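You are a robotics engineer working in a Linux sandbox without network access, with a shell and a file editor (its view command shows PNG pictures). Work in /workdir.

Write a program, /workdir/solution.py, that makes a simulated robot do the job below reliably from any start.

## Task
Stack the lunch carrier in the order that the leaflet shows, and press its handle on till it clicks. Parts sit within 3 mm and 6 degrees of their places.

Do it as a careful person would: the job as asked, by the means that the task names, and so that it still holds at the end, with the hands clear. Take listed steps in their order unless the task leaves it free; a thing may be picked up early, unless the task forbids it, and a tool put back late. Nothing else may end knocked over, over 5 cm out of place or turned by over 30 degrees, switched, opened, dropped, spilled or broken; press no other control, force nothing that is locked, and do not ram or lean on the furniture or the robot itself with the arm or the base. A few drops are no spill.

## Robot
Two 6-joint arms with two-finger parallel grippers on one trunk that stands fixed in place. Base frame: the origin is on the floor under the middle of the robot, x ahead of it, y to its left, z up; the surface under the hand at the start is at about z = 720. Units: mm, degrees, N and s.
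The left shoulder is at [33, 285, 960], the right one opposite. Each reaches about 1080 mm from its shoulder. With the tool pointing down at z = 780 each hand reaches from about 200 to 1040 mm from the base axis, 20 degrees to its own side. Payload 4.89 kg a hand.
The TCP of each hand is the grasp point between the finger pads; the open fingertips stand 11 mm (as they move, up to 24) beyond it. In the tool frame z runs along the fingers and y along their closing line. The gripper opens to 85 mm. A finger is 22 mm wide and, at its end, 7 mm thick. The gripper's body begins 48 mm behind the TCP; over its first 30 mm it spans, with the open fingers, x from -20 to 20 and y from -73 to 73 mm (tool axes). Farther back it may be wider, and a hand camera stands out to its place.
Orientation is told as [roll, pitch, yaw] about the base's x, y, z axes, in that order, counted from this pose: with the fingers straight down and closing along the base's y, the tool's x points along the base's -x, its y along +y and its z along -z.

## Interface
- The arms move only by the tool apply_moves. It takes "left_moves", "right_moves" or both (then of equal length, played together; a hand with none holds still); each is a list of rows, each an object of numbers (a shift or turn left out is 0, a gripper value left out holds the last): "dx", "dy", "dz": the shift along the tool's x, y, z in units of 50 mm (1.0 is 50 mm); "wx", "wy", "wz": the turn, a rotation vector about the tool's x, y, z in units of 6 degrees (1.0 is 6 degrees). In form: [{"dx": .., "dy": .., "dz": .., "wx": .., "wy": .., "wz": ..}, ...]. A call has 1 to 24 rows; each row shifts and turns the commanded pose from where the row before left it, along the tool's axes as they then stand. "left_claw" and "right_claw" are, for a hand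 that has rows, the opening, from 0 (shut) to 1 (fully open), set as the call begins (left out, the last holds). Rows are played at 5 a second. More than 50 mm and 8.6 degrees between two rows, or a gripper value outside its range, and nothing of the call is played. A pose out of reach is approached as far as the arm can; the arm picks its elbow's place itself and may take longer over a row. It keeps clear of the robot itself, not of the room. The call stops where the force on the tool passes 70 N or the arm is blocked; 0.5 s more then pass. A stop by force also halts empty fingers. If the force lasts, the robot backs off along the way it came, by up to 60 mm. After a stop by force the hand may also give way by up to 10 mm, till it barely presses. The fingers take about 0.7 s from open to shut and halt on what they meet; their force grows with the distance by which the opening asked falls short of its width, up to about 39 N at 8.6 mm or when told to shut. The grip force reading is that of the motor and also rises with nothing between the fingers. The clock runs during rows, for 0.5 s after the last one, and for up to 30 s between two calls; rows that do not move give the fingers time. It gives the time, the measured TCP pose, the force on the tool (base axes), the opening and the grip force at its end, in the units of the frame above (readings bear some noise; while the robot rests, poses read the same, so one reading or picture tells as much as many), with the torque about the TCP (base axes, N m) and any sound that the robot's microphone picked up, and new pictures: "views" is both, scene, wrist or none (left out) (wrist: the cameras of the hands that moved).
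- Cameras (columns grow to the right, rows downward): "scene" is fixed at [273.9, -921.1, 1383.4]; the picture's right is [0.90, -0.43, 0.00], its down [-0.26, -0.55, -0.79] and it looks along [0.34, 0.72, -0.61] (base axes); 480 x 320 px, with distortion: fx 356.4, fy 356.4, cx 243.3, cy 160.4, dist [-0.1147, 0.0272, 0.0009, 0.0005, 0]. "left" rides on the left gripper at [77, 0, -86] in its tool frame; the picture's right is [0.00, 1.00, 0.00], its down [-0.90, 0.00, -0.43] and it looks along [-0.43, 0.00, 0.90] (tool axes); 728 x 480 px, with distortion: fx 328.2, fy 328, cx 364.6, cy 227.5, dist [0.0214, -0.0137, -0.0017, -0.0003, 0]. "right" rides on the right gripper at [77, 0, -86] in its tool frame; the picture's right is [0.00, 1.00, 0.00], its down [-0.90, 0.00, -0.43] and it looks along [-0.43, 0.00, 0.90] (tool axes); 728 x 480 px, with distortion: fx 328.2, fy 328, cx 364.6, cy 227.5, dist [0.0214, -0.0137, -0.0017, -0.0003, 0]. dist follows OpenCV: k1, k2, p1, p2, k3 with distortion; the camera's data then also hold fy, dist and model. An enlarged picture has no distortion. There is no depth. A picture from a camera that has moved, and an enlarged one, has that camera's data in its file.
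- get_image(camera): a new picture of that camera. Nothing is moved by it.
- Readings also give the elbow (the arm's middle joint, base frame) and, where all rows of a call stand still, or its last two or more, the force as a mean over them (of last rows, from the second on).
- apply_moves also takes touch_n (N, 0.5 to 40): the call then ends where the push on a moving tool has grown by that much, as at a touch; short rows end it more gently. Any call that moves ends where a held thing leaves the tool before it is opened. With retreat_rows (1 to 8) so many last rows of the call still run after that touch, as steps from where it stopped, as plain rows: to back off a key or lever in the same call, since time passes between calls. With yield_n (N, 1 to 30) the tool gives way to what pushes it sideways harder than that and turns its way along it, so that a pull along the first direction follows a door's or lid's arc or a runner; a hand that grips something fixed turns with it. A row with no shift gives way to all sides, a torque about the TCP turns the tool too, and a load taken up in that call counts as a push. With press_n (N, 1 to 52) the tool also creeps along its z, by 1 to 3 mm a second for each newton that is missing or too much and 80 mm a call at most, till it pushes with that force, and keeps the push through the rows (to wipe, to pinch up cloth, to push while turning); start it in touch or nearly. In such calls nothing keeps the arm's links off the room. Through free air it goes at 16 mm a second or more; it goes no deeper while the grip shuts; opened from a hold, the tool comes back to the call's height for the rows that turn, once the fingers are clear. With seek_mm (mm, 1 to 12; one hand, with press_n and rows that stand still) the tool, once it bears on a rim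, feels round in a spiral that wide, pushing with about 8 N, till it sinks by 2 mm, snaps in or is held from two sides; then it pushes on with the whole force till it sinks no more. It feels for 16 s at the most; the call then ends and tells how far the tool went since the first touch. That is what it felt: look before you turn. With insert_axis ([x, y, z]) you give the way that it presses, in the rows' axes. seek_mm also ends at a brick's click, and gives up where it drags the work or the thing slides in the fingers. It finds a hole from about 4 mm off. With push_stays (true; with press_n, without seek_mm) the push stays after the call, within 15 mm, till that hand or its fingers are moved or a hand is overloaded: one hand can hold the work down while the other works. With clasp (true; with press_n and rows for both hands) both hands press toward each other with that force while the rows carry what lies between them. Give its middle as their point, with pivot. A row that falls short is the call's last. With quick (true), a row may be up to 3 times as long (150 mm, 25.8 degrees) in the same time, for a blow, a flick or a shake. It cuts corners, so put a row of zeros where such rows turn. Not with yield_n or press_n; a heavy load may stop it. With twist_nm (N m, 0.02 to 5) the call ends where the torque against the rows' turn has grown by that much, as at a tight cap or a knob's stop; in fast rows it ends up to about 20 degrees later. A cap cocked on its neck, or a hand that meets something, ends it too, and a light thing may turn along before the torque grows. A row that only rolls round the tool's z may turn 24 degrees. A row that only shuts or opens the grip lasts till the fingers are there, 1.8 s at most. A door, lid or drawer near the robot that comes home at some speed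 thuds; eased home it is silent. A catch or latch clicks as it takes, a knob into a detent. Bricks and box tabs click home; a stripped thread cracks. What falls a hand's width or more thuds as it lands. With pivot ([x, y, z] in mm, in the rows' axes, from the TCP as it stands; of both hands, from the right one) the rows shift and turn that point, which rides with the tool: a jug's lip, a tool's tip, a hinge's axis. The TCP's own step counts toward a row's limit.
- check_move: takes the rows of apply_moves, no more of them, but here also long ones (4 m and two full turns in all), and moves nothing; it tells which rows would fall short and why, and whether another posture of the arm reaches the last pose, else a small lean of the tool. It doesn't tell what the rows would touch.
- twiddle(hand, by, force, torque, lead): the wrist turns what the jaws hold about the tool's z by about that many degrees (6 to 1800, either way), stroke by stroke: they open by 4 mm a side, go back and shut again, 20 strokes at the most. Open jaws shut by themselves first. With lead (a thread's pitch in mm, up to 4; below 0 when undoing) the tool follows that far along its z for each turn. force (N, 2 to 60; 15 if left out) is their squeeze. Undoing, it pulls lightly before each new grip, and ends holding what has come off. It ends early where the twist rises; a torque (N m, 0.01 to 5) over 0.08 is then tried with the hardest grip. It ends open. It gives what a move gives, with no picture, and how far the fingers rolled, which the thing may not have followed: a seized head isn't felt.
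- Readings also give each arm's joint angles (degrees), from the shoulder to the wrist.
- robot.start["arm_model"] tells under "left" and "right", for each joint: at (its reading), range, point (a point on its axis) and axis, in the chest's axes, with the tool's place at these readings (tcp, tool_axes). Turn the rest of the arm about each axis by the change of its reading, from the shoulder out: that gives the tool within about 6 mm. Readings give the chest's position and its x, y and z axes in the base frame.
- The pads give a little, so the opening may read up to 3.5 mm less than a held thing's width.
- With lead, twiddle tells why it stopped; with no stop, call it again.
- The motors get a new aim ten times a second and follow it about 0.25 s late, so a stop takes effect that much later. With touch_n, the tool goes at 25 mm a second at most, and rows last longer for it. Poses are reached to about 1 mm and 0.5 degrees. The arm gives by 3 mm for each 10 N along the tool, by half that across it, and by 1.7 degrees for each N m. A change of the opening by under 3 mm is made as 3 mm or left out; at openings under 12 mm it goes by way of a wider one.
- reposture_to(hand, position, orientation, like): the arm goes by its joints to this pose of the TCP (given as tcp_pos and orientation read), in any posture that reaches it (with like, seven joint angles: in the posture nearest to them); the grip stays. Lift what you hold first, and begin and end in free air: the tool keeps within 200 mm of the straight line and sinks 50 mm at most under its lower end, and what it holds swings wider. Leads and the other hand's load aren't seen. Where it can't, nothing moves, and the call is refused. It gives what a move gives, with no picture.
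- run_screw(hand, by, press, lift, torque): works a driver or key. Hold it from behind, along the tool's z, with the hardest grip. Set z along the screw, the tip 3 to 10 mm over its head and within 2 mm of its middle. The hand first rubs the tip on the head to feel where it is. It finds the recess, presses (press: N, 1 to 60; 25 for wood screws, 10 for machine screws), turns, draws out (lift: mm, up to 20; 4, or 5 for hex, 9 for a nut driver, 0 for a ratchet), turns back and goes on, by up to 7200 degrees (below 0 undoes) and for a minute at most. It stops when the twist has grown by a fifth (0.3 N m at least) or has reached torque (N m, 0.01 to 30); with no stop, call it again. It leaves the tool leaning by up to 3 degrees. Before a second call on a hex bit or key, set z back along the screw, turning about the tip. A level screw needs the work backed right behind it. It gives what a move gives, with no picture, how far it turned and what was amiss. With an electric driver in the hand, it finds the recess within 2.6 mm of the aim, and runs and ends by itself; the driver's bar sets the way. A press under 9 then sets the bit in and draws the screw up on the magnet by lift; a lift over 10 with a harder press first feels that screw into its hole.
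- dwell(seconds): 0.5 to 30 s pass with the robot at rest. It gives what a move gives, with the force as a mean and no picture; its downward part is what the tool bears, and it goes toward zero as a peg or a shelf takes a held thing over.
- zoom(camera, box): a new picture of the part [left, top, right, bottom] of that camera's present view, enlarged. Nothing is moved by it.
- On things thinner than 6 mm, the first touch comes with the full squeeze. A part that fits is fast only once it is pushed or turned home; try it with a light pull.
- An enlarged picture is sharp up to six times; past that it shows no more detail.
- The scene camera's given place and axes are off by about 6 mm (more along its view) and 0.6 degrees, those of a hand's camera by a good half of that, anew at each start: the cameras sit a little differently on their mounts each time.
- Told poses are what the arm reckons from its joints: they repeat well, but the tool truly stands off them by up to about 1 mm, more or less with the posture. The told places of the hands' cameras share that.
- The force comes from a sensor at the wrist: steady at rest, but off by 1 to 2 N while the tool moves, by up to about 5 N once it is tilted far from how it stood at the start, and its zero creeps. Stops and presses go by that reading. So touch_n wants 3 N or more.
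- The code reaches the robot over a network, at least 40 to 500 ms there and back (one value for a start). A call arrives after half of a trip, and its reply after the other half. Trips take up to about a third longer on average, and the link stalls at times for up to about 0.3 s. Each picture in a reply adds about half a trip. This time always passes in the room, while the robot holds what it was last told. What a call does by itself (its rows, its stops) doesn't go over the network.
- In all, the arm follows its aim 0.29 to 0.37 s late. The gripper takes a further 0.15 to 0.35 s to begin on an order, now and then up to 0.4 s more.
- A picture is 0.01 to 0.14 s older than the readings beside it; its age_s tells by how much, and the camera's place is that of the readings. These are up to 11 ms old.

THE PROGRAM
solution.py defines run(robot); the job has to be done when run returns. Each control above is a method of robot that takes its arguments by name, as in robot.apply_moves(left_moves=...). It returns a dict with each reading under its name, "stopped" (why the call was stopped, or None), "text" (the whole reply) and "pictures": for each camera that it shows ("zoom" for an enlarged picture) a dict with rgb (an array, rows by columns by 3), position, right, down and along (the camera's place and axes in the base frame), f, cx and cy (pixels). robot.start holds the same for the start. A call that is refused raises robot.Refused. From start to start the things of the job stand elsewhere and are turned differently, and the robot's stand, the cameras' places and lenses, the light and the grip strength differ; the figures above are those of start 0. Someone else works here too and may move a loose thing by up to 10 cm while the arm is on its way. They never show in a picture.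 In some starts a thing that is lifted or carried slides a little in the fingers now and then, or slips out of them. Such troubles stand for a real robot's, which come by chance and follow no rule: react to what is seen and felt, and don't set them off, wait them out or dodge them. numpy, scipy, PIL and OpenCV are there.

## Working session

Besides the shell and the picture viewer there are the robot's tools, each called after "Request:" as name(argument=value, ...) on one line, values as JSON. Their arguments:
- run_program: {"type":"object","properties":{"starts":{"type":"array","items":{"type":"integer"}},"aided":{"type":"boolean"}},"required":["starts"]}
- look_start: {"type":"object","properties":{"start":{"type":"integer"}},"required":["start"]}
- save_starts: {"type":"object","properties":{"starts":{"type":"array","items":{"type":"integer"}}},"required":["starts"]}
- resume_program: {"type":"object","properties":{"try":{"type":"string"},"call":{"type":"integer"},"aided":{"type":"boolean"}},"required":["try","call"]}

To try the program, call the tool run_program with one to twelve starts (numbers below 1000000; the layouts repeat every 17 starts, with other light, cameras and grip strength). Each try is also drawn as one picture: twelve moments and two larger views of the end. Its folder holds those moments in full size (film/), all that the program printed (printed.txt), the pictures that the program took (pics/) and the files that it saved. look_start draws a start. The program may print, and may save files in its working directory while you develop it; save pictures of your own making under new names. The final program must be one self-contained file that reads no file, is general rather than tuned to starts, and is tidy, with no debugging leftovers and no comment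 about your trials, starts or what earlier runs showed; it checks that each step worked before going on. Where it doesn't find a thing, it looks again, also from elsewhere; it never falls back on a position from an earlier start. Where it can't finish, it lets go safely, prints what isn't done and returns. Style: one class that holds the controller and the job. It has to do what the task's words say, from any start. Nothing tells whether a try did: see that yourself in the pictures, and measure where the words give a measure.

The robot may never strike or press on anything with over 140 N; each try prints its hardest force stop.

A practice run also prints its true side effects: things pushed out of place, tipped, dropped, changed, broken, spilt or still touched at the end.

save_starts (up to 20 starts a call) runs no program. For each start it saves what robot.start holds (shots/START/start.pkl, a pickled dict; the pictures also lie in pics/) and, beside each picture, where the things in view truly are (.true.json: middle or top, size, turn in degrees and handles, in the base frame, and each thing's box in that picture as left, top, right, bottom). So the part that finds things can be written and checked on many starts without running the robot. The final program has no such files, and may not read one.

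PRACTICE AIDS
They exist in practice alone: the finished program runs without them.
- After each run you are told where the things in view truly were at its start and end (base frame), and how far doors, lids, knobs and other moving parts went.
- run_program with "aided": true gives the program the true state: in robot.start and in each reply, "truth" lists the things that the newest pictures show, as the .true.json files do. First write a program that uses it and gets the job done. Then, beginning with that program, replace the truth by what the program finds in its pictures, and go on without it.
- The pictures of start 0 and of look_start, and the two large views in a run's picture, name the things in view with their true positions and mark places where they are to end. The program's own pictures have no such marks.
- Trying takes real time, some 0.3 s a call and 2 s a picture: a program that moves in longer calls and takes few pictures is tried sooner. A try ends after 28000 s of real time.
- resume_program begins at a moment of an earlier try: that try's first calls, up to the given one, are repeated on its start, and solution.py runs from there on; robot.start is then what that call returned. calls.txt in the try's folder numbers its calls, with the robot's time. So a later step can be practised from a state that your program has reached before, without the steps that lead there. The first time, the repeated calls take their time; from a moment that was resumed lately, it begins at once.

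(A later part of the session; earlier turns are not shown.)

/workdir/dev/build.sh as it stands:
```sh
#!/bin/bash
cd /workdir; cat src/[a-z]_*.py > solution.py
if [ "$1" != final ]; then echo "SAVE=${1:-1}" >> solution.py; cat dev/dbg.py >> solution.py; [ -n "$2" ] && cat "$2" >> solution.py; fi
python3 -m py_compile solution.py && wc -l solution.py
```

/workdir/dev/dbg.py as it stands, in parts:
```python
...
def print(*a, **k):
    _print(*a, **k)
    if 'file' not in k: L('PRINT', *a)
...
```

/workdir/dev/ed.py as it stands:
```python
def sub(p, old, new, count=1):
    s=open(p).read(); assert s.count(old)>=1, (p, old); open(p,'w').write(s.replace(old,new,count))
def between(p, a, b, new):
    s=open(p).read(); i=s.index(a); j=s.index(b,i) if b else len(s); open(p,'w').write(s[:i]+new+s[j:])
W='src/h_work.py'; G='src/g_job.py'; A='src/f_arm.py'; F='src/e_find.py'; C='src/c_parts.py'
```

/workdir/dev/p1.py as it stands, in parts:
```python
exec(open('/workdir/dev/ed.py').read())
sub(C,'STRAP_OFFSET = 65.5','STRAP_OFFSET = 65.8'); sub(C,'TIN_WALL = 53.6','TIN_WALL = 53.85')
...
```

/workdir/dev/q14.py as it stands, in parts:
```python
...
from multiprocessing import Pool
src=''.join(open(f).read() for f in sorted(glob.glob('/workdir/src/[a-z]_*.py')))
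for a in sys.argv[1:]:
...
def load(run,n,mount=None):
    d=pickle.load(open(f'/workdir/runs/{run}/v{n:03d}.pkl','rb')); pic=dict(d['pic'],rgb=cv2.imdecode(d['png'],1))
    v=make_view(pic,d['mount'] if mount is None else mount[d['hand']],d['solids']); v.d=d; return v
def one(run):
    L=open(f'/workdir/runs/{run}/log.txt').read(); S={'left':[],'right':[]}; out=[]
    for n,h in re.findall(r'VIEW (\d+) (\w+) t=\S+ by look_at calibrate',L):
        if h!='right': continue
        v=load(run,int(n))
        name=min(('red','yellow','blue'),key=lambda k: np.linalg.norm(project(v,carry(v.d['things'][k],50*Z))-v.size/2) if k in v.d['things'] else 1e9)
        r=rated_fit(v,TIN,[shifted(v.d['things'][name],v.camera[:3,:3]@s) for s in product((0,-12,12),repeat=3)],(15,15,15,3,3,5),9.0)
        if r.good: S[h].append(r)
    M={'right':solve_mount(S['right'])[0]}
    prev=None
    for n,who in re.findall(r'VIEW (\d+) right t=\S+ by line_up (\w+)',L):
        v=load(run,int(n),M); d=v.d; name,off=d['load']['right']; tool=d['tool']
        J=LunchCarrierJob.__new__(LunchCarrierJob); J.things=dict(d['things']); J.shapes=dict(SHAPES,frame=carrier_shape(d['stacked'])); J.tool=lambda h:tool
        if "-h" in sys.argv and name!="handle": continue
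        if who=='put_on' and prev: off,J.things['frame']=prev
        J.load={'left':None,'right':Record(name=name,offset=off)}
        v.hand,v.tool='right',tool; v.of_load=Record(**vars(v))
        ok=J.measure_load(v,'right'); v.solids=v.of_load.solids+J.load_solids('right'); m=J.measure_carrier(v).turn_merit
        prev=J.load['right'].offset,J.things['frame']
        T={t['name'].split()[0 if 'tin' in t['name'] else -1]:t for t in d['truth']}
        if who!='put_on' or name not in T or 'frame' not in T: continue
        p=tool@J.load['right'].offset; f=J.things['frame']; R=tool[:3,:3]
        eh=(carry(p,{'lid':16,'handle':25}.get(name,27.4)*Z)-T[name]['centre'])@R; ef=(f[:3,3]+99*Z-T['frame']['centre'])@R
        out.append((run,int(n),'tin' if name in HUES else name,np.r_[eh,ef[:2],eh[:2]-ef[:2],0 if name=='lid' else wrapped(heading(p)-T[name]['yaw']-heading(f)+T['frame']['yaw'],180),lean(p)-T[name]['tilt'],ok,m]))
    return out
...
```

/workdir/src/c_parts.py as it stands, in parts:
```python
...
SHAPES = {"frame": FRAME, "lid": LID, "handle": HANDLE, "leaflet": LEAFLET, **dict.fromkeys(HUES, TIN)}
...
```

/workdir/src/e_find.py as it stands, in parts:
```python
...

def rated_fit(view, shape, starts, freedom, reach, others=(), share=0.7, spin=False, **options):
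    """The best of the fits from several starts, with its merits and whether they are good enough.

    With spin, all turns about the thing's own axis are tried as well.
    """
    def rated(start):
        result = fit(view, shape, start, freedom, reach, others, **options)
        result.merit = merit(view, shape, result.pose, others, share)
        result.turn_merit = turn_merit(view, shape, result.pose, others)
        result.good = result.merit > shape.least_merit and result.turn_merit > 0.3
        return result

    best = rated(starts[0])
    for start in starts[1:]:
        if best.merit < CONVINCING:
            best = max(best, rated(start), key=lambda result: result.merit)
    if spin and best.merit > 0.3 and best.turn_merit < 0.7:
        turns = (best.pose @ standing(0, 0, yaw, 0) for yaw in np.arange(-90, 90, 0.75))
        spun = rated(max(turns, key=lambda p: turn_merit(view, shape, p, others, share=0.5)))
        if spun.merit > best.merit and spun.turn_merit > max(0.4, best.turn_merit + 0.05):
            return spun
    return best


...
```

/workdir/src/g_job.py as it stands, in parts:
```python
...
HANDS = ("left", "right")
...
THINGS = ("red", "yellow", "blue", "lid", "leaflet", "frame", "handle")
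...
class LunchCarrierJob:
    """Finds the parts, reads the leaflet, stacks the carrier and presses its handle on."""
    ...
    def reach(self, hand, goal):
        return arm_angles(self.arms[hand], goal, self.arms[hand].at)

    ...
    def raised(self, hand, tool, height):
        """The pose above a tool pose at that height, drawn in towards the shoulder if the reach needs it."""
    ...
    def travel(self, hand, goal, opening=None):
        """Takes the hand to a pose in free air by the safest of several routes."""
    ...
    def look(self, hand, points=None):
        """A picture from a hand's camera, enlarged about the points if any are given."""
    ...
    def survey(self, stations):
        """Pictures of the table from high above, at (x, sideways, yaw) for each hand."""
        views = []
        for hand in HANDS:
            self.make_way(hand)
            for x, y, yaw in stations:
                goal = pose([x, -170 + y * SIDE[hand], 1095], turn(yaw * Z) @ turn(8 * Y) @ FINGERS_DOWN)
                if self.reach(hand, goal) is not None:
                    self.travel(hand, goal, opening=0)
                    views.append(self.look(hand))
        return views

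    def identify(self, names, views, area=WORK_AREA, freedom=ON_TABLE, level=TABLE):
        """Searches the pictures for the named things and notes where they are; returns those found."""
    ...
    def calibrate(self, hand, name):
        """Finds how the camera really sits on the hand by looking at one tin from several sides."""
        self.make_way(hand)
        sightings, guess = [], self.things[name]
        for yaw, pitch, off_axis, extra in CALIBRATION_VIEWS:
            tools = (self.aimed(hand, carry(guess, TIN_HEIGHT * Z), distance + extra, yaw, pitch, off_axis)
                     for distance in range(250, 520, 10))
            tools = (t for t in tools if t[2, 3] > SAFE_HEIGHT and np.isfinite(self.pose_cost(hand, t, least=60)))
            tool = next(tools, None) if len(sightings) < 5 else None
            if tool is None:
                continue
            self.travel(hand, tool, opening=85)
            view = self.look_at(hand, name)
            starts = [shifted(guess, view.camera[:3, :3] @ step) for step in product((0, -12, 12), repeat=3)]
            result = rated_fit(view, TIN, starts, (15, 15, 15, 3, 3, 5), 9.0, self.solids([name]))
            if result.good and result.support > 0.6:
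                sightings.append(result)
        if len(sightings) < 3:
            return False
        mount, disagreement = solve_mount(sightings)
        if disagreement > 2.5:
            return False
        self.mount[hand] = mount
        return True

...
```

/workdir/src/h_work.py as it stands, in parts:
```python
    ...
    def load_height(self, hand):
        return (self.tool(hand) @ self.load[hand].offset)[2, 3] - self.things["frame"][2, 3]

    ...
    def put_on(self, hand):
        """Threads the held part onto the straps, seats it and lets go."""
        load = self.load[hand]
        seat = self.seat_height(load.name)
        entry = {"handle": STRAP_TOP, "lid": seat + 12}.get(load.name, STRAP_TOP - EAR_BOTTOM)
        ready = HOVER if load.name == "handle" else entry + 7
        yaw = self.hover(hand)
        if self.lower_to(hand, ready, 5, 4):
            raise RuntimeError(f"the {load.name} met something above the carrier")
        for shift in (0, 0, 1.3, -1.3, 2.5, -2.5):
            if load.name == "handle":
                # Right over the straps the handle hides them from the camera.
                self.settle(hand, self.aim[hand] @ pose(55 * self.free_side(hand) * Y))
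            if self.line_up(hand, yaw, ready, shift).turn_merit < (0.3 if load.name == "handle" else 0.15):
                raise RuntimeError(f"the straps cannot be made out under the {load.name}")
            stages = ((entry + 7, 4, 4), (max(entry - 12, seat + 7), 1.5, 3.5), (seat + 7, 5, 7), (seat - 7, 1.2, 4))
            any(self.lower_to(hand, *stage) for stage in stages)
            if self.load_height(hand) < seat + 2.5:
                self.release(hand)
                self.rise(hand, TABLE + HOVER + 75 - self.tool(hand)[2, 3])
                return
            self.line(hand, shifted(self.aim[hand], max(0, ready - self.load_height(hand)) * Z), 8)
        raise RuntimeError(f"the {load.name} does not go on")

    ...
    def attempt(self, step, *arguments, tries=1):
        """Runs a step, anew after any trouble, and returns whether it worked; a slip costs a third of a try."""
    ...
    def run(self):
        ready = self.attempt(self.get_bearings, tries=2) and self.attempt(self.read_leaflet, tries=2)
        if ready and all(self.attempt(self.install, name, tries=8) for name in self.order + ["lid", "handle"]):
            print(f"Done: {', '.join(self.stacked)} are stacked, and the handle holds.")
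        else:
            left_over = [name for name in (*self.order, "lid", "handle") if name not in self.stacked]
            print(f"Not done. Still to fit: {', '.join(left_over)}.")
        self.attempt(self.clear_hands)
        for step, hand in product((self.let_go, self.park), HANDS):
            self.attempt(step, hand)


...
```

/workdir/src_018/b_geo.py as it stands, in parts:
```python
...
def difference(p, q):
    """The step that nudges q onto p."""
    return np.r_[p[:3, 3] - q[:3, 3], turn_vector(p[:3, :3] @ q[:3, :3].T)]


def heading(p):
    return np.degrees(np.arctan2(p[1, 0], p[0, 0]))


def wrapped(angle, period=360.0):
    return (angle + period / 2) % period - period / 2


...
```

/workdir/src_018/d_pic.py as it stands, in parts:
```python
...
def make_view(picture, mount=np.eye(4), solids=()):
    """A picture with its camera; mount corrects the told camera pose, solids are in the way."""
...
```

View /workdir/dev/m.png

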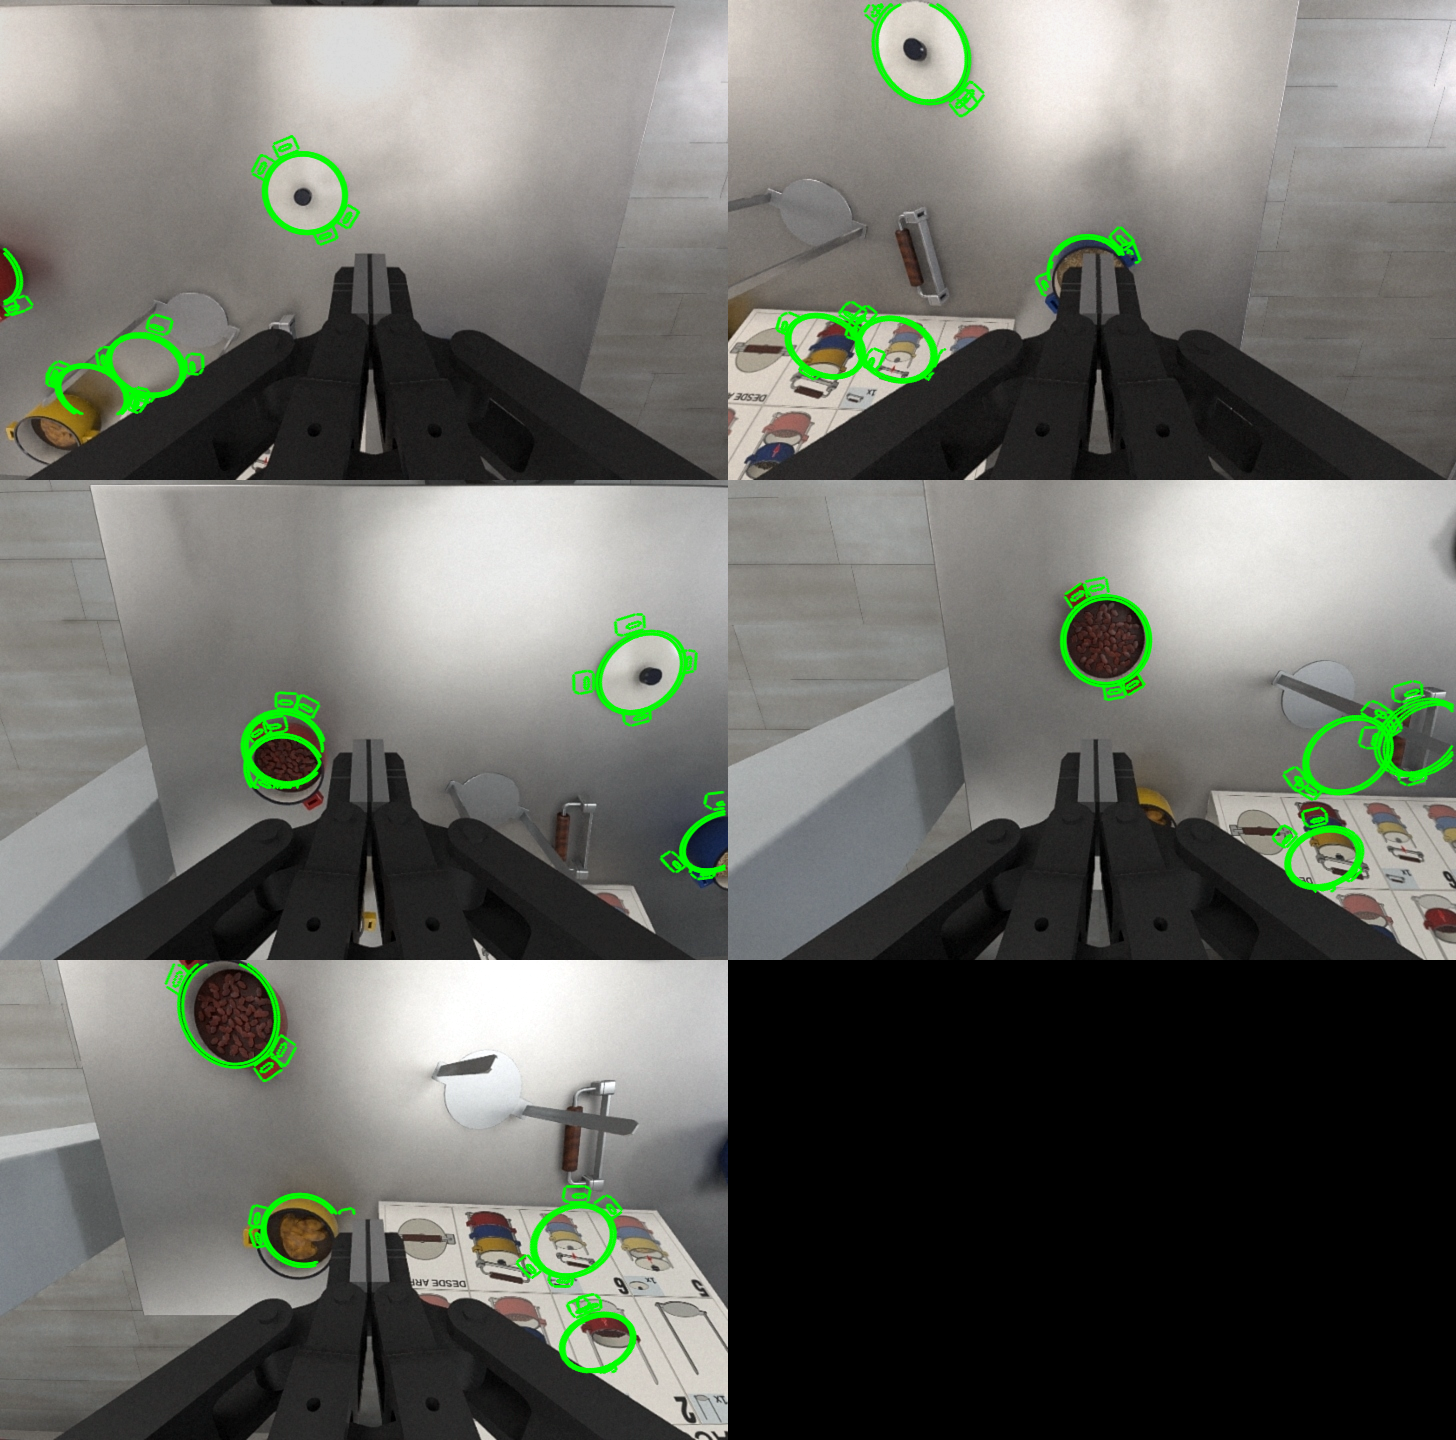

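```bash
cd /workdir && cat > dev/q19.py <<'EOF'
# survey replay: which things are found in the first survey
import glob,pickle,json,sys,time,re,os
from multiprocessing import Pool
src=''.join(open(f).read() for f in sorted(glob.glob('/workdir/src/[a-z]_*.py')))
for a in sys.argv[1:]:
    if '=>' in a:
        o,n=a.split('=>'); assert o in src,o; src=src.replace(o,n)
exec(src); np.set_printoptions(precision=2,suppress=True,linewidth=170)
def load(run,n,mount=None):
    d=pickle.load(open(f'/workdir/runs/{run}/v{n:03d}.pkl','rb')); pic=dict(d['pic'],rgb=cv2.imdecode(d['png'],1))
    v=make_view(pic,d['mount'] if mount is None else mount[d['hand']],d['solids']); v.d=d; return v
def one(run):
    L=open(f'/workdir/runs/{run}/log.txt').read()
    ns=[int(n) for n in re.findall(r'VIEW (\d+) \w+ t=\S+ by survey',L) if int(n)<=6]
    n=int(re.findall(r'VIEW (\d+) \w+ t=\S+ by read_leaflet',L)[0])
    M={h:load(run,max(int(k) for k in re.findall(r'VIEW (\d+) %s'%h,L))).d['mount'] for h in HANDS}
    vs=[load(run,k,M) for k in ns]; T=load(run,n).d['things']
    J=LunchCarrierJob.__new__(LunchCarrierJob); J.things={}; J.shapes=dict(SHAPES); J.load={}; t=time.process_time()
    f=J.identify(list(THINGS),vs)
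    bad=[k for k in f if np.linalg.norm(J.things[k][:2,3]-T[k][:2,3])>8 or (k!='lid' and abs(wrapped(heading(J.things[k])-heading(T[k]),180))>4)]
    return run,[k for k in THINGS if k not in f],bad,round(time.process_time()-t,1)
runs=[d.split('/')[-1] for d in sorted(glob.glob('/workdir/runs/01[58]_*'))]
res=Pool(2).map(one,runs)
print([r[:3] for r in res if r[1] or r[2]],'cpu',np.mean([r[3] for r in res]),max(r[3] for r in res))
EOF
export OMP_NUM_THREADS=1; time python3 dev/q19.py; time python3 dev/q19.py 'axis=1) < 30] = 0=>axis=1) < 16] = 0' '[0], 4, 0.2)=>[0], 6, 0.2)'
```

```text
[('015_start27', ['handle'], []), ('015_start33', ['blue'], []), ('018_start38', ['blue'], []), ('018_start39', ['blue'], []), ('018_start41', ['blue'], []), ('018_start42', ['blue'], []), ('018_start44', ['handle'], []), ('018_start46', ['blue'], [])] cpu 22.641666666666666 24.9
[('015_start27', ['handle'], []), ('015_start33', ['blue'], []), ('018_start38', ['blue'], []), ('018_start39', ['blue'], []), ('018_start41', ['blue'], []), ('018_start42', [], ['blue']), ('018_start44', ['handle'], []), ('018_start46', ['blue'], [])] cpu 23.504166666666663 25.0
real	4m36.533s
user	8m53.712s
sys	0m10.636s

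real	4m48.142s
user	9m17.249s
sys	0m8.163s
```

```bash
cd /workdir && cat > /tmp/e.py <<'EOF'
exec(open('dev/ed.py').read())
sub(F,'axis=1) < 30] = 0','axis=1) < 16] = 0')
sub(F,'[0], 4, 0.2)','[0], 6, 0.2)')
sub(G,'''                if self.reach(hand, goal) is not None:
                    self.travel(hand, goal, opening=0)
                    views.append(self.look(hand))
''','''                if self.attempt(self.travel, hand, self.raised(hand, goal, 0), 0):
                    views.append(self.look(hand))
''')
sub(G,'''            if tool is None:
                continue
            self.travel(hand, tool, opening=85)
''','''            if tool is None or not self.attempt(self.travel, hand, tool, 85):
                continue
''')
sub(W,'''self.attempt(self.get_bearings, tries=2) and self.attempt(self.read_leaflet, tries=2)''','''self.attempt(self.get_bearings, tries=3) and self.attempt(self.read_leaflet, tries=3)''')
sub(W,'''            if self.load_height(hand) < seat + 2.5:
''','''            if self.load_height(hand) < seat + (5.5 if load.name == "handle" else 2.5):
''')
EOF
python3 /tmp/e.py; sed -i 's#glob.glob(./workdir/runs/01\[35\]_\*.)#glob.glob("/workdir/runs/01[358]_*")#' dev/q14.py; export OMP_NUM_THREADS=1
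python3 dev/q14.py -h 'if name!="x": pass=>' 2>/dev/null; python3 dev/q14.py -h; python3 dev/q14.py -h 'key=lambda result: result.merit)=>key=lambda result: result.merit - 0.012 * np.linalg.norm(difference(result.pose, options.get("prior", result.pose))))'
```

```text
      load xyz, frame xy, rel xy, yaw, lean, ok, merit
handle 55 mean [-0.69 -0.16  0.06 -0.53 -0.54 -0.16  0.38 -0.11  0.15  1.    0.67] 
        std [0.77 1.25 1.24 0.82 1.6  0.47 1.   2.51 0.62 0.   0.11] rms rel [0.5  1.07]
      load xyz, frame xy, rel xy, yaw, lean, ok, merit
handle 55 mean [-0.73 -0.19  0.29 -0.53 -0.54 -0.2   0.35 -0.13  0.19  1.    0.67] 
        std [0.75 1.19 0.45 0.82 1.6  0.41 0.96 2.5  0.58 0.   0.11] rms rel [0.45 1.03]
```

```bash
cd /workdir && cat > /tmp/e.py <<'EOF'
exec(open('dev/ed.py').read())
sub(F,'spin=False, **options):','spin=False, prior=None, about=None):')
sub(F,'reach, others, **options)','reach, others, prior, about)')
sub(F,'''        result.good = result.merit > shape.least_merit and result.turn_merit > 0.3
''','''        result.good = result.merit > shape.least_merit and result.turn_merit > 0.3
        result.rank = result.merit - (0 if prior is None else 0.012 * np.linalg.norm(difference(result.pose, prior)))
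''')
sub(F,'best = max(best, rated(start), key=lambda result: result.merit)','best = max(best, rated(start), key=lambda result: result.rank)')
EOF
python3 /tmp/e.py; export OMP_NUM_THREADS=1; python3 dev/q14.py; dev/build.sh 1; rm -rf src_019; cp -r src src_019; awk 'length>120{print FILENAME":"FNR": "length}' src/*.py
```

```text
      load xyz, frame xy, rel xy, yaw, lean, ok, merit
tin 96 mean [-0.57 -0.31  0.71 -0.24 -0.61 -0.33  0.3   0.02 -0.46  1.    0.69] 
        std [0.83 1.01 0.38 0.88 1.28 0.51 0.75 0.54 0.48 0.   0.11] rms rel [0.61 0.81]
lid 34 mean [-0.53 -0.29 -0.01 -0.86 -0.4   0.33  0.11  0.   -0.17  1.    0.64] 
        std [0.82 0.96 0.44 0.94 1.15 0.44 0.51 0.   0.98 0.   0.07] rms rel [0.55 0.53]
handle 55 mean [-0.73 -0.19  0.29 -0.53 -0.54 -0.2   0.35 -0.13  0.19  1.    0.67] 
        std [0.75 1.19 0.45 0.82 1.6  0.41 0.96 2.5  0.58 0.   0.11] rms rel [0.45 1.03]
1633 solution.py
src/d_pic.py:74: 121
```

Request:
run_program(starts=[38,49,50,51,52,53,54,55,56,57,58,59], aided=true)

```text
start 38: the program ran to its end; ended at 503 s after 203 calls; force stops 0; side effects: none; picture: runs/019_start38/film.png
truly, at the start (base frame, mm): lunch carrier frame middle [657.0, -144.0, 819.0], turned -166.0 degrees; red lunch tin middle [737.0, -392.0, 747.0], turned 2.0 degrees; blue lunch tin middle [910.0, 144.0, 747.0], turned -78.0 degrees; yellow lunch tin middle [844.0, -210.0, 747.0], turned -73.0 degrees; lunch carrier lid middle [602.0, 64.0, 736.0], turned 134.0 degrees; lunch carrier handle middle [849.0, -64.0, 745.0], turned -23.0 degrees
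truly, at the end (base frame, mm): lunch carrier frame middle [658.0, -145.0, 819.0], turned -167.0 degrees; red lunch tin middle [658.0, -146.0, 751.0], turned 14.0 degrees; blue lunch tin middle [658.0, -146.0, 800.0], turned -167.0 degrees; yellow lunch tin middle [658.0, -146.0, 849.0], turned -167.0 degrees; lunch carrier lid middle [658.0, -145.0, 888.0], turned 117.0 degrees; lunch carrier handle middle [658.0, -145.0, 929.0], turned 13.0 degrees
Done: red, blue, yellow, lid, handle are stacked, and the handle holds.

start 49: the program ran to its end; ended at 569 s after 246 calls; force stops 0; side effects: none; picture: runs/019_start49/film.png
truly, at the start (base frame, mm): lunch carrier frame middle [859.0, -224.0, 819.0], turned -64.0 degrees; red lunch tin middle [655.0, -446.0, 747.0], turned -51.0 degrees; blue lunch tin middle [827.0, 228.0, 747.0], turned -29.0 degrees; yellow lunch tin middle [859.0, -610.0, 747.0], turned 28.0 degrees; lunch carrier lid middle [626.0, -241.0, 736.0], turned 147.0 degrees; lunch carrier handle middle [692.0, -47.0, 732.0], turned 50.0 degrees
truly, at the end (base frame, mm): lunch carrier frame middle [865.0, -221.0, 819.0], turned -63.0 degrees; red lunch tin middle [865.0, -220.0, 751.0], turned -63.0 degrees; blue lunch tin middle [865.0, -222.0, 800.0], turned -63.0 degrees; yellow lunch tin middle [865.0, -221.0, 849.0], turned 117.0 degrees; lunch carrier lid middle [866.0, -221.0, 887.0], turned 144.0 degrees; lunch carrier handle middle [865.0, -221.0, 929.0], turned -63.0 degrees
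Trouble: the blue slipped out of the right hand.
Trouble: the blue slipped out of the right hand.
Trouble: the yellow slipped out of the right hand.
Done: red, blue, yellow, lid, handle are stacked, and the handle holds.

start 50: the program ran to its end; ended at 438 s after 209 calls; force stops 0; side effects: none; picture: runs/019_start50/film.png
truly, at the start (base frame, mm): lunch carrier frame middle [673.0, -184.0, 819.0], turned 158.0 degrees; red lunch tin middle [715.0, -520.0, 747.0], turned 107.0 degrees; blue lunch tin middle [886.0, 148.0, 747.0], turned 90.0 degrees; yellow lunch tin middle [943.0, -537.0, 747.0], turned -87.0 degrees; lunch carrier lid middle [684.0, 63.0, 736.0], turned -175.0 degrees; lunch carrier handle middle [839.0, -90.0, 732.0], turned -94.0 degrees
truly, at the end (base frame, mm): lunch carrier frame middle [674.0, -184.0, 819.0], turned 159.0 degrees; red lunch tin middle [674.0, -183.0, 751.0], turned 159.0 degrees; blue lunch tin middle [674.0, -183.0, 800.0], turned -21.0 degrees; yellow lunch tin middle [674.0, -183.0, 849.0], turned -21.0 degrees; lunch carrier lid middle [674.0, -182.0, 887.0], turned 164.0 degrees; lunch carrier handle middle [674.0, -184.0, 929.0], turned -21.0 degrees
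Done: red, blue, yellow, lid, handle are stacked, and the handle holds.

start 51: the program ran to its end; ended at 465 s after 224 calls; force stops 0; side effects: none; picture: runs/019_start51/film.png
truly, at the start (base frame, mm): lunch carrier frame middle [791.0, -211.0, 819.0], turned -150.0 degrees; red lunch tin middle [586.0, -283.0, 747.0], turned -121.0 degrees; blue lunch tin middle [805.0, 66.0, 747.0], turned 28.0 degrees; yellow lunch tin middle [695.0, -519.0, 747.0], turned 49.0 degrees; lunch carrier lid middle [591.0, -17.0, 736.0], turned 177.0 degrees; lunch carrier handle middle [814.0, -73.0, 745.0], turned -16.0 degrees
truly, at the end (base frame, mm): lunch carrier frame middle [791.0, -211.0, 819.0], turned -150.0 degrees; red lunch tin middle [791.0, -212.0, 751.0], turned -150.0 degrees; blue lunch tin middle [790.0, -212.0, 800.0], turned 30.0 degrees; yellow lunch tin middle [791.0, -212.0, 849.0], turned 30.0 degrees; lunch carrier lid middle [791.0, -212.0, 887.0], turned 146.0 degrees; lunch carrier handle middle [791.0, -211.0, 929.0], turned 30.0 degrees
Trouble: the red slipped out of the right hand.
Trouble: the yellow slipped out of the right hand.
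Done: red, blue, yellow, lid, handle are stacked, and the handle holds.

start 52: the program ran to its end; ended at 486 s after 203 calls; force stops 0; side effects: none; picture: runs/019_start52/film.png
truly, at the start (base frame, mm): lunch carrier frame middle [756.0, -235.0, 819.0], turned 163.0 degrees; red lunch tin middle [636.0, -453.0, 747.0], turned -159.0 degrees; blue lunch tin middle [557.0, 64.0, 747.0], turned 125.0 degrees; yellow lunch tin middle [909.0, -499.0, 747.0], turned -86.0 degrees; lunch carrier lid middle [764.0, -15.0, 736.0], turned 48.0 degrees; lunch carrier handle middle [604.0, -242.0, 732.0], turned -88.0 degrees
truly, at the end (base frame, mm): lunch carrier frame middle [755.0, -235.0, 819.0], turned 164.0 degrees; red lunch tin middle [756.0, -236.0, 751.0], turned 164.0 degrees; blue lunch tin middle [754.0, -236.0, 800.0], turned 164.0 degrees; yellow lunch tin middle [756.0, -236.0, 849.0], turned -16.0 degrees; lunch carrier lid middle [755.0, -236.0, 887.0], turned 30.0 degrees; lunch carrier handle middle [755.0, -235.0, 929.0], turned -16.0 degrees
Done: red, blue, yellow, lid, handle are stacked, and the handle holds.

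start 53: the program ran to its end; ended at 472 s after 231 calls; force stops 0; side effects: none; picture: runs/019_start53/film.png
truly, at the start (base frame, mm): lunch carrier frame middle [749.0, -312.0, 819.0], turned 6.0 degrees; red lunch tin middle [564.0, -351.0, 747.0], turned -167.0 degrees; blue lunch tin middle [819.0, 130.0, 747.0], turned 6.0 degrees; yellow lunch tin middle [692.0, -555.0, 747.0], turned -159.0 degrees; lunch carrier lid middle [566.0, 125.0, 736.0], turned 128.0 degrees; lunch carrier handle middle [610.0, -111.0, 732.0], turned 141.0 degrees
truly, at the end (base frame, mm): lunch carrier frame middle [749.0, -311.0, 819.0], turned 8.0 degrees; red lunch tin middle [750.0, -311.0, 751.0], turned -173.0 degrees; blue lunch tin middle [750.0, -311.0, 800.0], turned 9.0 degrees; yellow lunch tin middle [749.0, -312.0, 849.0], turned -172.0 degrees; lunch carrier lid middle [750.0, -311.0, 888.0], turned 106.0 degrees; lunch carrier handle middle [749.0, -311.0, 929.0], turned 8.0 degrees
Trouble: the red is no longer where it was.
Done: red, blue, yellow, lid, handle are stacked, and the handle holds.

start 54: the program ran to its end; ended at 482 s after 217 calls; force stops 0; side effects: none; picture: runs/019_start54/film.png
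truly, at the start (base frame, mm): lunch carrier frame middle [764.0, -162.0, 819.0], turned -115.0 degrees; red lunch tin middle [526.0, -405.0, 747.0], turned 113.0 degrees; blue lunch tin middle [743.0, 266.0, 747.0], turned -177.0 degrees; yellow lunch tin middle [744.0, -542.0, 747.0], turned 108.0 degrees; lunch carrier lid middle [528.0, -69.0, 736.0], turned -97.0 degrees; lunch carrier handle middle [709.0, 5.0, 732.0], turned 157.0 degrees; leaflet middle [966.0, -199.0, 853.0], turned -88.0 degrees
truly, at the end (base frame, mm): lunch carrier frame middle [765.0, -162.0, 819.0], turned -115.0 degrees; red lunch tin middle [766.0, -162.0, 751.0], turned -115.0 degrees; blue lunch tin middle [765.0, -162.0, 800.0], turned 65.0 degrees; yellow lunch tin middle [766.0, -162.0, 849.0], turned -115.0 degrees; lunch carrier lid middle [766.0, -163.0, 888.0], turned -123.0 degrees; lunch carrier handle middle [765.0, -162.0, 929.0], turned 64.0 degrees
Trouble: the red is no longer where it was.
Done: red, blue, yellow, lid, handle are stacked, and the handle holds.

start 55: the program ran to its end; ended at 452 s after 217 calls; force stops 0; side effects: none; picture: runs/019_start55/film.png
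truly, at the start (base frame, mm): lunch carrier frame middle [657.0, -144.0, 819.0], turned -166.0 degrees; red lunch tin middle [737.0, -392.0, 747.0], turned 2.0 degrees; blue lunch tin middle [910.0, 144.0, 747.0], turned -78.0 degrees; yellow lunch tin middle [844.0, -210.0, 747.0], turned -73.0 degrees; lunch carrier lid middle [602.0, 64.0, 736.0], turned 134.0 degrees; lunch carrier handle middle [849.0, -64.0, 745.0], turned -23.0 degrees
truly, at the end (base frame, mm): lunch carrier frame middle [658.0, -144.0, 819.0], turned -163.0 degrees; red lunch tin middle [658.0, -143.0, 751.0], turned 17.0 degrees; blue lunch tin middle [657.0, -144.0, 800.0], turned -163.0 degrees; yellow lunch tin middle [658.0, -143.0, 849.0], turned -164.0 degrees; lunch carrier lid middle [658.0, -143.0, 888.0], turned 118.0 degrees; lunch carrier handle middle [658.0, -144.0, 929.0], turned 17.0 degrees
Trouble: the blue is no longer where it was.
Trouble: the lid slipped out of the right hand.
Done: red, blue, yellow, lid, handle are stacked, and the handle holds.

start 56: the program ran to its end; ended at 513 s after 185 calls; force stops 0; side effects: none; picture: runs/019_start56/film.png
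truly, at the start (base frame, mm): lunch carrier frame middle [809.0, -201.0, 819.0], turned 88.0 degrees; red lunch tin middle [623.0, -291.0, 747.0], turned 118.0 degrees; blue lunch tin middle [903.0, 203.0, 747.0], turned 42.0 degrees; yellow lunch tin middle [840.0, -448.0, 747.0], turned -158.0 degrees; lunch carrier lid middle [645.0, -109.0, 736.0], turned -104.0 degrees; lunch carrier handle middle [759.0, 54.0, 732.0], turned 178.0 degrees
truly, at the end (base frame, mm): lunch carrier frame middle [808.0, -201.0, 819.0], turned 88.0 degrees; red lunch tin middle [807.0, -201.0, 751.0], turned 88.0 degrees; blue lunch tin middle [903.0, 203.0, 747.0], turned 42.0 degrees; yellow lunch tin middle [840.0, -448.0, 747.0], turned -158.0 degrees; lunch carrier lid middle [645.0, -109.0, 736.0], turned -104.0 degrees; lunch carrier handle middle [759.0, 54.0, 732.0], turned 178.0 degrees
Trouble: the blue is no longer where it was.
Trouble: the blue is no longer where it was.
Trouble: the blue is no longer where it was.
Trouble: the blue is no longer where it was.
Trouble: the blue is no longer where it was.
Trouble: the blue is no longer where it was.
Trouble: the blue is no longer where it was.
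Trouble: the blue is no longer where it was.
Not done. Still to fit: blue, yellow, lid, handle.

start 57: the program ran to its end; ended at 535 s after 238 calls; force stops 0; side effects: none; picture: runs/019_start57/film.png
truly, at the start (base frame, mm): lunch carrier frame middle [782.0, -255.0, 819.0], turned 106.0 degrees; red lunch tin middle [601.0, -235.0, 747.0], turned -118.0 degrees; blue lunch tin middle [766.0, 278.0, 747.0], turned 62.0 degrees; yellow lunch tin middle [972.0, -481.0, 747.0], turned -136.0 degrees; lunch carrier lid middle [714.0, -9.0, 736.0], turned 127.0 degrees; lunch carrier handle middle [866.0, -17.0, 732.0], turned 99.0 degrees
truly, at the end (base frame, mm): lunch carrier frame middle [788.0, -254.0, 819.0], turned 105.0 degrees; red lunch tin middle [789.0, -254.0, 751.0], turned -75.0 degrees; blue lunch tin middle [788.0, -253.0, 800.0], turned -75.0 degrees; yellow lunch tin middle [789.0, -254.0, 849.0], turned -75.0 degrees; lunch carrier lid middle [789.0, -254.0, 888.0], turned 112.0 degrees; lunch carrier handle middle [788.0, -254.0, 929.0], turned -75.0 degrees
Done: red, blue, yellow, lid, handle are stacked, and the handle holds.

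start 58: the program ran to its end; ended at 649 s after 285 calls; force stops 0; side effects: none; picture: runs/019_start58/film.png
truly, at the start (base frame, mm): lunch carrier frame middle [744.0, -113.0, 819.0], turned -161.0 degrees; red lunch tin middle [543.0, -349.0, 747.0], turned 172.0 degrees; blue lunch tin middle [914.0, 231.0, 747.0], turned -70.0 degrees; yellow lunch tin middle [759.0, -466.0, 747.0], turned -125.0 degrees; lunch carrier lid middle [584.0, 93.0, 736.0], turned -105.0 degrees; lunch carrier handle middle [804.0, -253.0, 732.0], turned -11.0 degrees
truly, at the end (base frame, mm): lunch carrier frame middle [744.0, -114.0, 819.0], turned -161.0 degrees; red lunch tin middle [745.0, -113.0, 751.0], turned -161.0 degrees; blue lunch tin middle [744.0, -113.0, 800.0], turned -161.0 degrees; yellow lunch tin middle [745.0, -113.0, 849.0], turned -161.0 degrees; lunch carrier lid middle [744.0, -113.0, 887.0], turned -117.0 degrees; lunch carrier handle middle [482.0, 45.0, 732.0], turned 140.0 degrees
Trouble: the yellow slipped out of the right hand.
Trouble: the yellow slipped out of the right hand.
Trouble: the handle slipped out of the left hand.
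Trouble: the handle is no longer where it was.
Trouble: the handle is no longer where it was.
Trouble: the handle is no longer where it was.
Trouble: the handle is no longer where it was.
Trouble: the handle is no longer where it was.
Trouble: the handle is no longer where it was.
Trouble: the handle is no longer where it was.
Trouble: the handle is no longer where it was.
Not done. Still to fit: handle.

start 59: the program ran to its end; ended at 509 s after 214 calls; force stops 0; side effects: none; picture: runs/019_start59/film.png
truly, at the start (base frame, mm): lunch carrier frame middle [613.0, -229.0, 819.0], turned 154.0 degrees; red lunch tin middle [476.0, -422.0, 747.0], turned -141.0 degrees; blue lunch tin middle [753.0, 174.0, 747.0], turned 82.0 degrees; yellow lunch tin middle [689.0, -537.0, 747.0], turned -114.0 degrees; lunch carrier lid middle [642.0, 2.0, 736.0], turned -67.0 degrees; lunch carrier handle middle [443.0, -25.0, 732.0], turned -177.0 degrees; leaflet middle [866.0, -205.0, 853.0], turned -91.0 degrees
truly, at the end (base frame, mm): lunch carrier frame middle [613.0, -229.0, 819.0], turned 154.0 degrees; red lunch tin middle [613.0, -229.0, 751.0], turned 154.0 degrees; blue lunch tin middle [612.0, -230.0, 800.0], turned -26.0 degrees; yellow lunch tin middle [612.0, -229.0, 849.0], turned -25.0 degrees; lunch carrier lid middle [613.0, -229.0, 887.0], turned -92.0 degrees; lunch carrier handle middle [613.0, -229.0, 929.0], turned -25.0 degrees
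Trouble: the red is no longer where it was.
Done: red, blue, yellow, lid, handle are stacked, and the handle holds.
```

```bash
cd /workdir; grep -n -m2 "no longer" -B16 runs/019_start56/log.txt | cut -c1-200; echo; grep -n -m2 "no longer" -B22 runs/019_start58/log.txt | cut -c1-200
```

```text
127-  t=213.0 l find/go_to_see/travel n=16 [835.0, 218.1, 1012.7] [0.1, -4.9, -14.8] err 1.5 0.31 F [-0.3, 0.0, -0.5] w 85.2   
128-VIEW 29 left t=213.0 by find fetch
129-    fit confirm ['red'] merit 0.87 d [ 1.5   0.79 -0.84  0.01  0.01  0.21] at [902.83 203.12 719.16  41.98   0.02] turn 0.74
130-    fit take_stock ['handle'] merit 0.45 d [ 2.27  1.09 -0.37 -0.   -0.01 -0.05] at [757.87  29.76 735.86 177.67 100.  ] turn 1.00
131-  IDENT handle [ 759.42   32.79  736.11 -178.97   99.99] 0.54 ([759.0, 54.0, 732.0], 178.0, 100)
132-  cpu 0.6
133-  t=219.0 l make_way/park/travel n=16 [429.7, 518.9, 1060.2] [-0.1, 0.0, -0.2] err 1.2 0.22 F [0.0, -0.5, 0.0] w 85.2   
134-  t=226.2 r take/approach/travel n=25 [909.0, 148.0, 849.4] [0.1, -32.0, 16.9] err 1.4 0.07 F [-2.0, 0.3, -1.5] w 22.0 {'right_claw': 0.25882352941176473}  
135-VIEW 30 right t=226.2 by look_at approach
136-    fit confirm ['red'] merit 0.83 d [ 0.03 -0.02 -0.07  0.14 -0.1  -0.27] at [902.86 203.1  719.93  41.7    0.17] turn 0.52
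137-  t=230.7 r feel_towards/<genexpr>/line n=12 [908.2, 148.1, 804.6] [0.1, -32.0, 16.9] err 0.6 0.26 F [-1.9, 0.3, -0.8] w 22.0 {'touch_n': 4}  
138-VIEW 31 right t=230.7 by look_at approach
139-    fit confirm ['red'] merit 0.81 d [ 0.08  0.07  0.03  0.1  -0.    0.03] at [902.94 203.18 720.03  41.73   0.1 ] turn 0.62
140-  t=234.4 r feel_towards/<genexpr>/line n=7 [907.7, 147.5, 780.4] [0.1, -32.0, 16.4] err 1.3 0.29 F [-2.0, 0.3, -1.2] w 22.0 {'touch_n': 4}  
141-VIEW 32 right t=234.4 by look_at approach
142-    fit confirm ['red'] merit 0.58 d [-0.07  0.02  0.01  0.03  0.04 -0.24] at [902.87 203.2  720.01  41.5    0.05] turn 0.62
143:PRINT Trouble: the blue is no longer where it was.
--
150-    fit take_stock ['handle'] merit 0.73 d [-2.86 -3.41 -1.11 -0.04  0.   -3.18] at [756.56  29.38 735.12 177.85 100.04] turn 1.00
151-  t=247.2 r make_way/park/travel n=14 [430.0, -519.8, 1060.6] [0.0, -0.1, -0.1] err 0.6 0.14 F [0.4, -0.4, -0.4] w 22.0   
152-  t=251.7 l find/go_to_see/travel n=16 [836.4, 219.3, 1013.5] [0.4, -4.9, -14.4] err 1.1 0.42 F [-0.4, 0.3, 0.5] w 85.2   
153-VIEW 34 left t=251.7 by find fetch
154-    fit confirm ['red'] merit 0.88 d [-0.28 -0.02 -0.65  0.02  0.01  0.3 ] at [902.66 203.15 719.35  42.04   0.02] turn 0.77
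155-    fit take_stock ['handle'] merit 0.50 d [-0.04  0.    0.29  0.    0.   -0.11] at [ 759.38   32.79  736.52 -179.08  100.  ] turn 1.00
156-  t=257.4 l make_way/park/travel n=16 [429.7, 519.6, 1059.7] [-0.1, 0.0, 0.0] err 0.6 0.10 F [-0.1, -0.3, -0.1] w 85.2   
157-  t=264.5 r take/approach/travel n=25 [907.7, 148.6, 848.9] [0.2, -31.9, 16.9] err 0.3 0.18 F [-2.5, 0.5, -1.2] w 22.0 {'right_claw': 0.25882352941176473}  
158-VIEW 35 right t=264.5 by look_at approach
159-    fit confirm ['red'] merit 0.84 d [ 0.19 -0.09  0.1   0.13 -0.11 -0.17] at [902.86 203.07 720.1   41.86   0.17] turn 0.54
160-  t=269.1 r feel_towards/<genexpr>/line n=12 [907.2, 148.3, 804.5] [0.1, -31.9, 16.9] err 0.6 0.16 F [-2.2, 0.6, -0.9] w 22.0 {'touch_n': 4}  
161-VIEW 36 right t=269.1 by look_at approach
162-    fit confirm ['red'] merit 0.81 d [ 0.04 -0.08  0.1   0.1  -0.01 -0.11] at [902.89 202.98 720.1   41.76   0.1 ] turn 0.62
163-  t=272.6 r feel_towards/<genexpr>/line n=7 [907.0, 148.2, 779.9] [0.2, -31.9, 16.9] err 0.9 0.32 F [-2.4, 0.6, -0.7] w 22.0 {'touch_n': 4}  
164-VIEW 37 right t=272.6 by look_at approach
165-    fit confirm ['red'] merit 0.58 d [-0.28 -0.02  0.01  0.03  0.04 -0.04] at [902.61 202.97 720.01  41.72   0.05] turn 0.62
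166:PRINT Trouble: the blue is no longer where it was.

317-  t=439.7 l feel_towards/<genexpr>/line n=9 [526.6, 123.1, 824.7] [-45.7, 0.2, -25.2] err 0.6 0.29 F [0.6, -1.1, -1.6] w 40.0 {'touch_n': 4}  
318-  t=441.5 l hand_over/grasp/set_fingers n=3 [526.6, 123.2, 824.7] [-45.7, 0.2, -25.2] err 0.4 0.22 F [0.9, -0.6, -1.5] w 18.9 {'left_claw': 0.0}  
319-  t=443.4 r hand_over/release/set_fingers n=3 [539.2, 68.9, 802.4] [-45.2, -0.4, 154.3] err 0.4 0.17 F [0.9, 0.3, 1.1] w 14.1 {'right_claw': 0.16470588235294117}  
320-  t=445.4 r fetch/hand_over/line n=6 [517.5, 24.1, 851.6] [-45.2, -0.4, 154.3] err 0.5 0.13 F [0.8, 1.1, 0.9] w 14.1   
321-  t=451.1 r hand_over/park/travel n=24 [429.4, -519.2, 1060.7] [-0.1, -0.2, 0.1] err 1.2 0.24 F [0.1, 0.6, 0.3] w 14.1   
322-  t=453.1 l put_on/hover/travel n=38 [543.1, 105.3, 825.1] [-35.9, 0.4, -15.6] err 338.4 48.98 F [0.7, -0.3, -2.0] w 0.0  stopped in row 4 (left hand): the held thing left the tool; the commanded 
323-PRINT Trouble: the handle slipped out of the left hand.
324-  t=454.9 l install/clear_hands/line n=5 [551.2, 133.6, 865.8] [-35.9, 0.4, -15.6] err 0.2 0.00 F [0.6, -0.6, -2.7] w 0.0   
325-  t=458.8 l make_way/park/travel n=15 [430.0, 519.5, 1059.6] [-0.1, -0.1, 0.0] err 0.6 0.14 F [0.3, 0.0, -0.4] w 0.0   
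326-  t=462.9 r find/go_to_see/travel n=16 [736.9, -115.5, 1026.9] [-0.2, 7.9, 24.0] err 1.2 0.23 F [0.0, 0.7, 0.1] w 14.1   
327-VIEW 68 right t=462.9 by find install
328-    fit confirm carrier merit 0.84 d [ 0.68  0.51  0.01 -0.01 -0.04  0.14] at [ 744.51 -113.69  720.01   18.77    0.04] turn 0.63
329-    fit take_stock ['handle'] merit -0.03 d [ 2.35 -1.58  0.05  0.01 -0.    0.91] at [537.4   75.33 720.05   0.91   0.01] turn 1.00
330-  IDENT handle [510.75  52.09 737.66 -40.88  99.98] 0.56 ([482.0, 45.0, 732.0], 140.0, 100)
331-  cpu 0.3
332-  t=467.1 r find/go_to_see/travel n=11 [488.9, 29.2, 1013.2] [-0.2, 7.9, 46.1] err 1.2 0.23 F [-0.2, 0.7, 0.8] w 14.1   
333-VIEW 69 right t=467.1 by find fetch
334-    fit confirm ['handle'] merit 0.51 d [-1.9  -0.06 -0.39  0.01 -0.01  1.74] at [508.85  52.03 735.84 -39.14 100.01] turn 1.00
335-  t=471.7 r make_way/park/travel n=17 [430.0, -519.8, 1060.5] [-0.1, 0.0, -0.1] err 0.5 0.14 F [0.6, 0.6, 0.5] w 14.1   
336-  t=475.9 l take/approach/travel n=16 [476.9, 70.6, 820.1] [9.8, 0.0, -39.2] err 0.5 0.22 F [-0.5, 0.2, 0.1] w 14.1 {'left_claw': 0.16470588235294117}  
337-VIEW 70 left t=475.9 by look_at approach
338-    fit confirm ['handle'] merit 0.47 d [-0.66  1.91 -2.45 -0.02  0.03 -1.52] at [508.19  53.95 733.78 -40.66  99.96] turn 1.00
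339:PRINT Trouble: the handle is no longer where it was.
340-  t=478.1 l install/clear_hands/line n=5 [471.5, 63.6, 869.3] [9.8, 0.0, -39.2] err 0.1 0.17 F [-0.6, -0.6, -0.3] w 14.1   
341-  t=482.1 l make_way/park/travel n=16 [429.8, 519.8, 1060.8] [0.1, 0.1, -0.1] err 0.8 0.17 F [-0.2, -0.8, -1.1] w 14.1   
342-  t=486.1 r find/go_to_see/travel n=15 [680.9, -140.4, 1016.9] [-0.2, -5.1, 24.1] err 0.9 0.22 F [0.1, -0.1, 0.6] w 14.1   
343-VIEW 71 right t=486.1 by find install
344-    fit confirm carrier merit 0.80 d [-0.52 -0.48  0.76  0.03 -0.05 -0.05] at [ 743.99 -114.17  720.76   18.73    0.06] turn 0.65
345-    fit take_stock ['handle'] merit 0.47 d [-0.19 -0.09  0.03  0.02 -0.01  0.21] at [508.66  51.94 736.26 -38.93 100.02] turn 1.00
346-  IDENT handle MISSING  ([482.0, 45.0, 732.0], 140.0, 100)
347-  cpu 0.2
348-  t=490.0 r find/go_to_see/travel n=10 [487.8, 29.0, 1011.7] [-0.3, 7.9, 46.2] err 0.8 0.31 F [-0.1, 0.5, 0.6] w 14.1   
349-VIEW 72 right t=490.0 by find fetch
350-    fit confirm ['handle'] merit 0.53 d [ 0.9  -0.7   1.16  0.01 -0.   -1.84] at [509.75  51.33 737.38 -40.98 100.01] turn 1.00
351-  t=494.6 r make_way/park/travel n=17 [430.2, -520.2, 1059.9] [0.1, -0.1, 0.2] err 0.3 0.25 F [0.3, 0.5, 0.5] w 14.1   
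352-  t=498.7 l take/approach/travel n=16 [479.2, 70.7, 821.3] [10.1, 0.0, -40.9] err 0.7 0.12 F [-1.0, -0.1, -0.1] w 14.1 {'left_claw': 0.16470588235294117}  
353-VIEW 73 left t=498.7 by look_at approach
354-    fit confirm ['handle'] merit 0.42 d [-2.59  3.65 -0.31 -0.   -0.01  0.75] at [507.16  54.99 735.91 -40.22 100.  ] turn 1.00
355:PRINT Trouble: the handle is no longer where it was.
```

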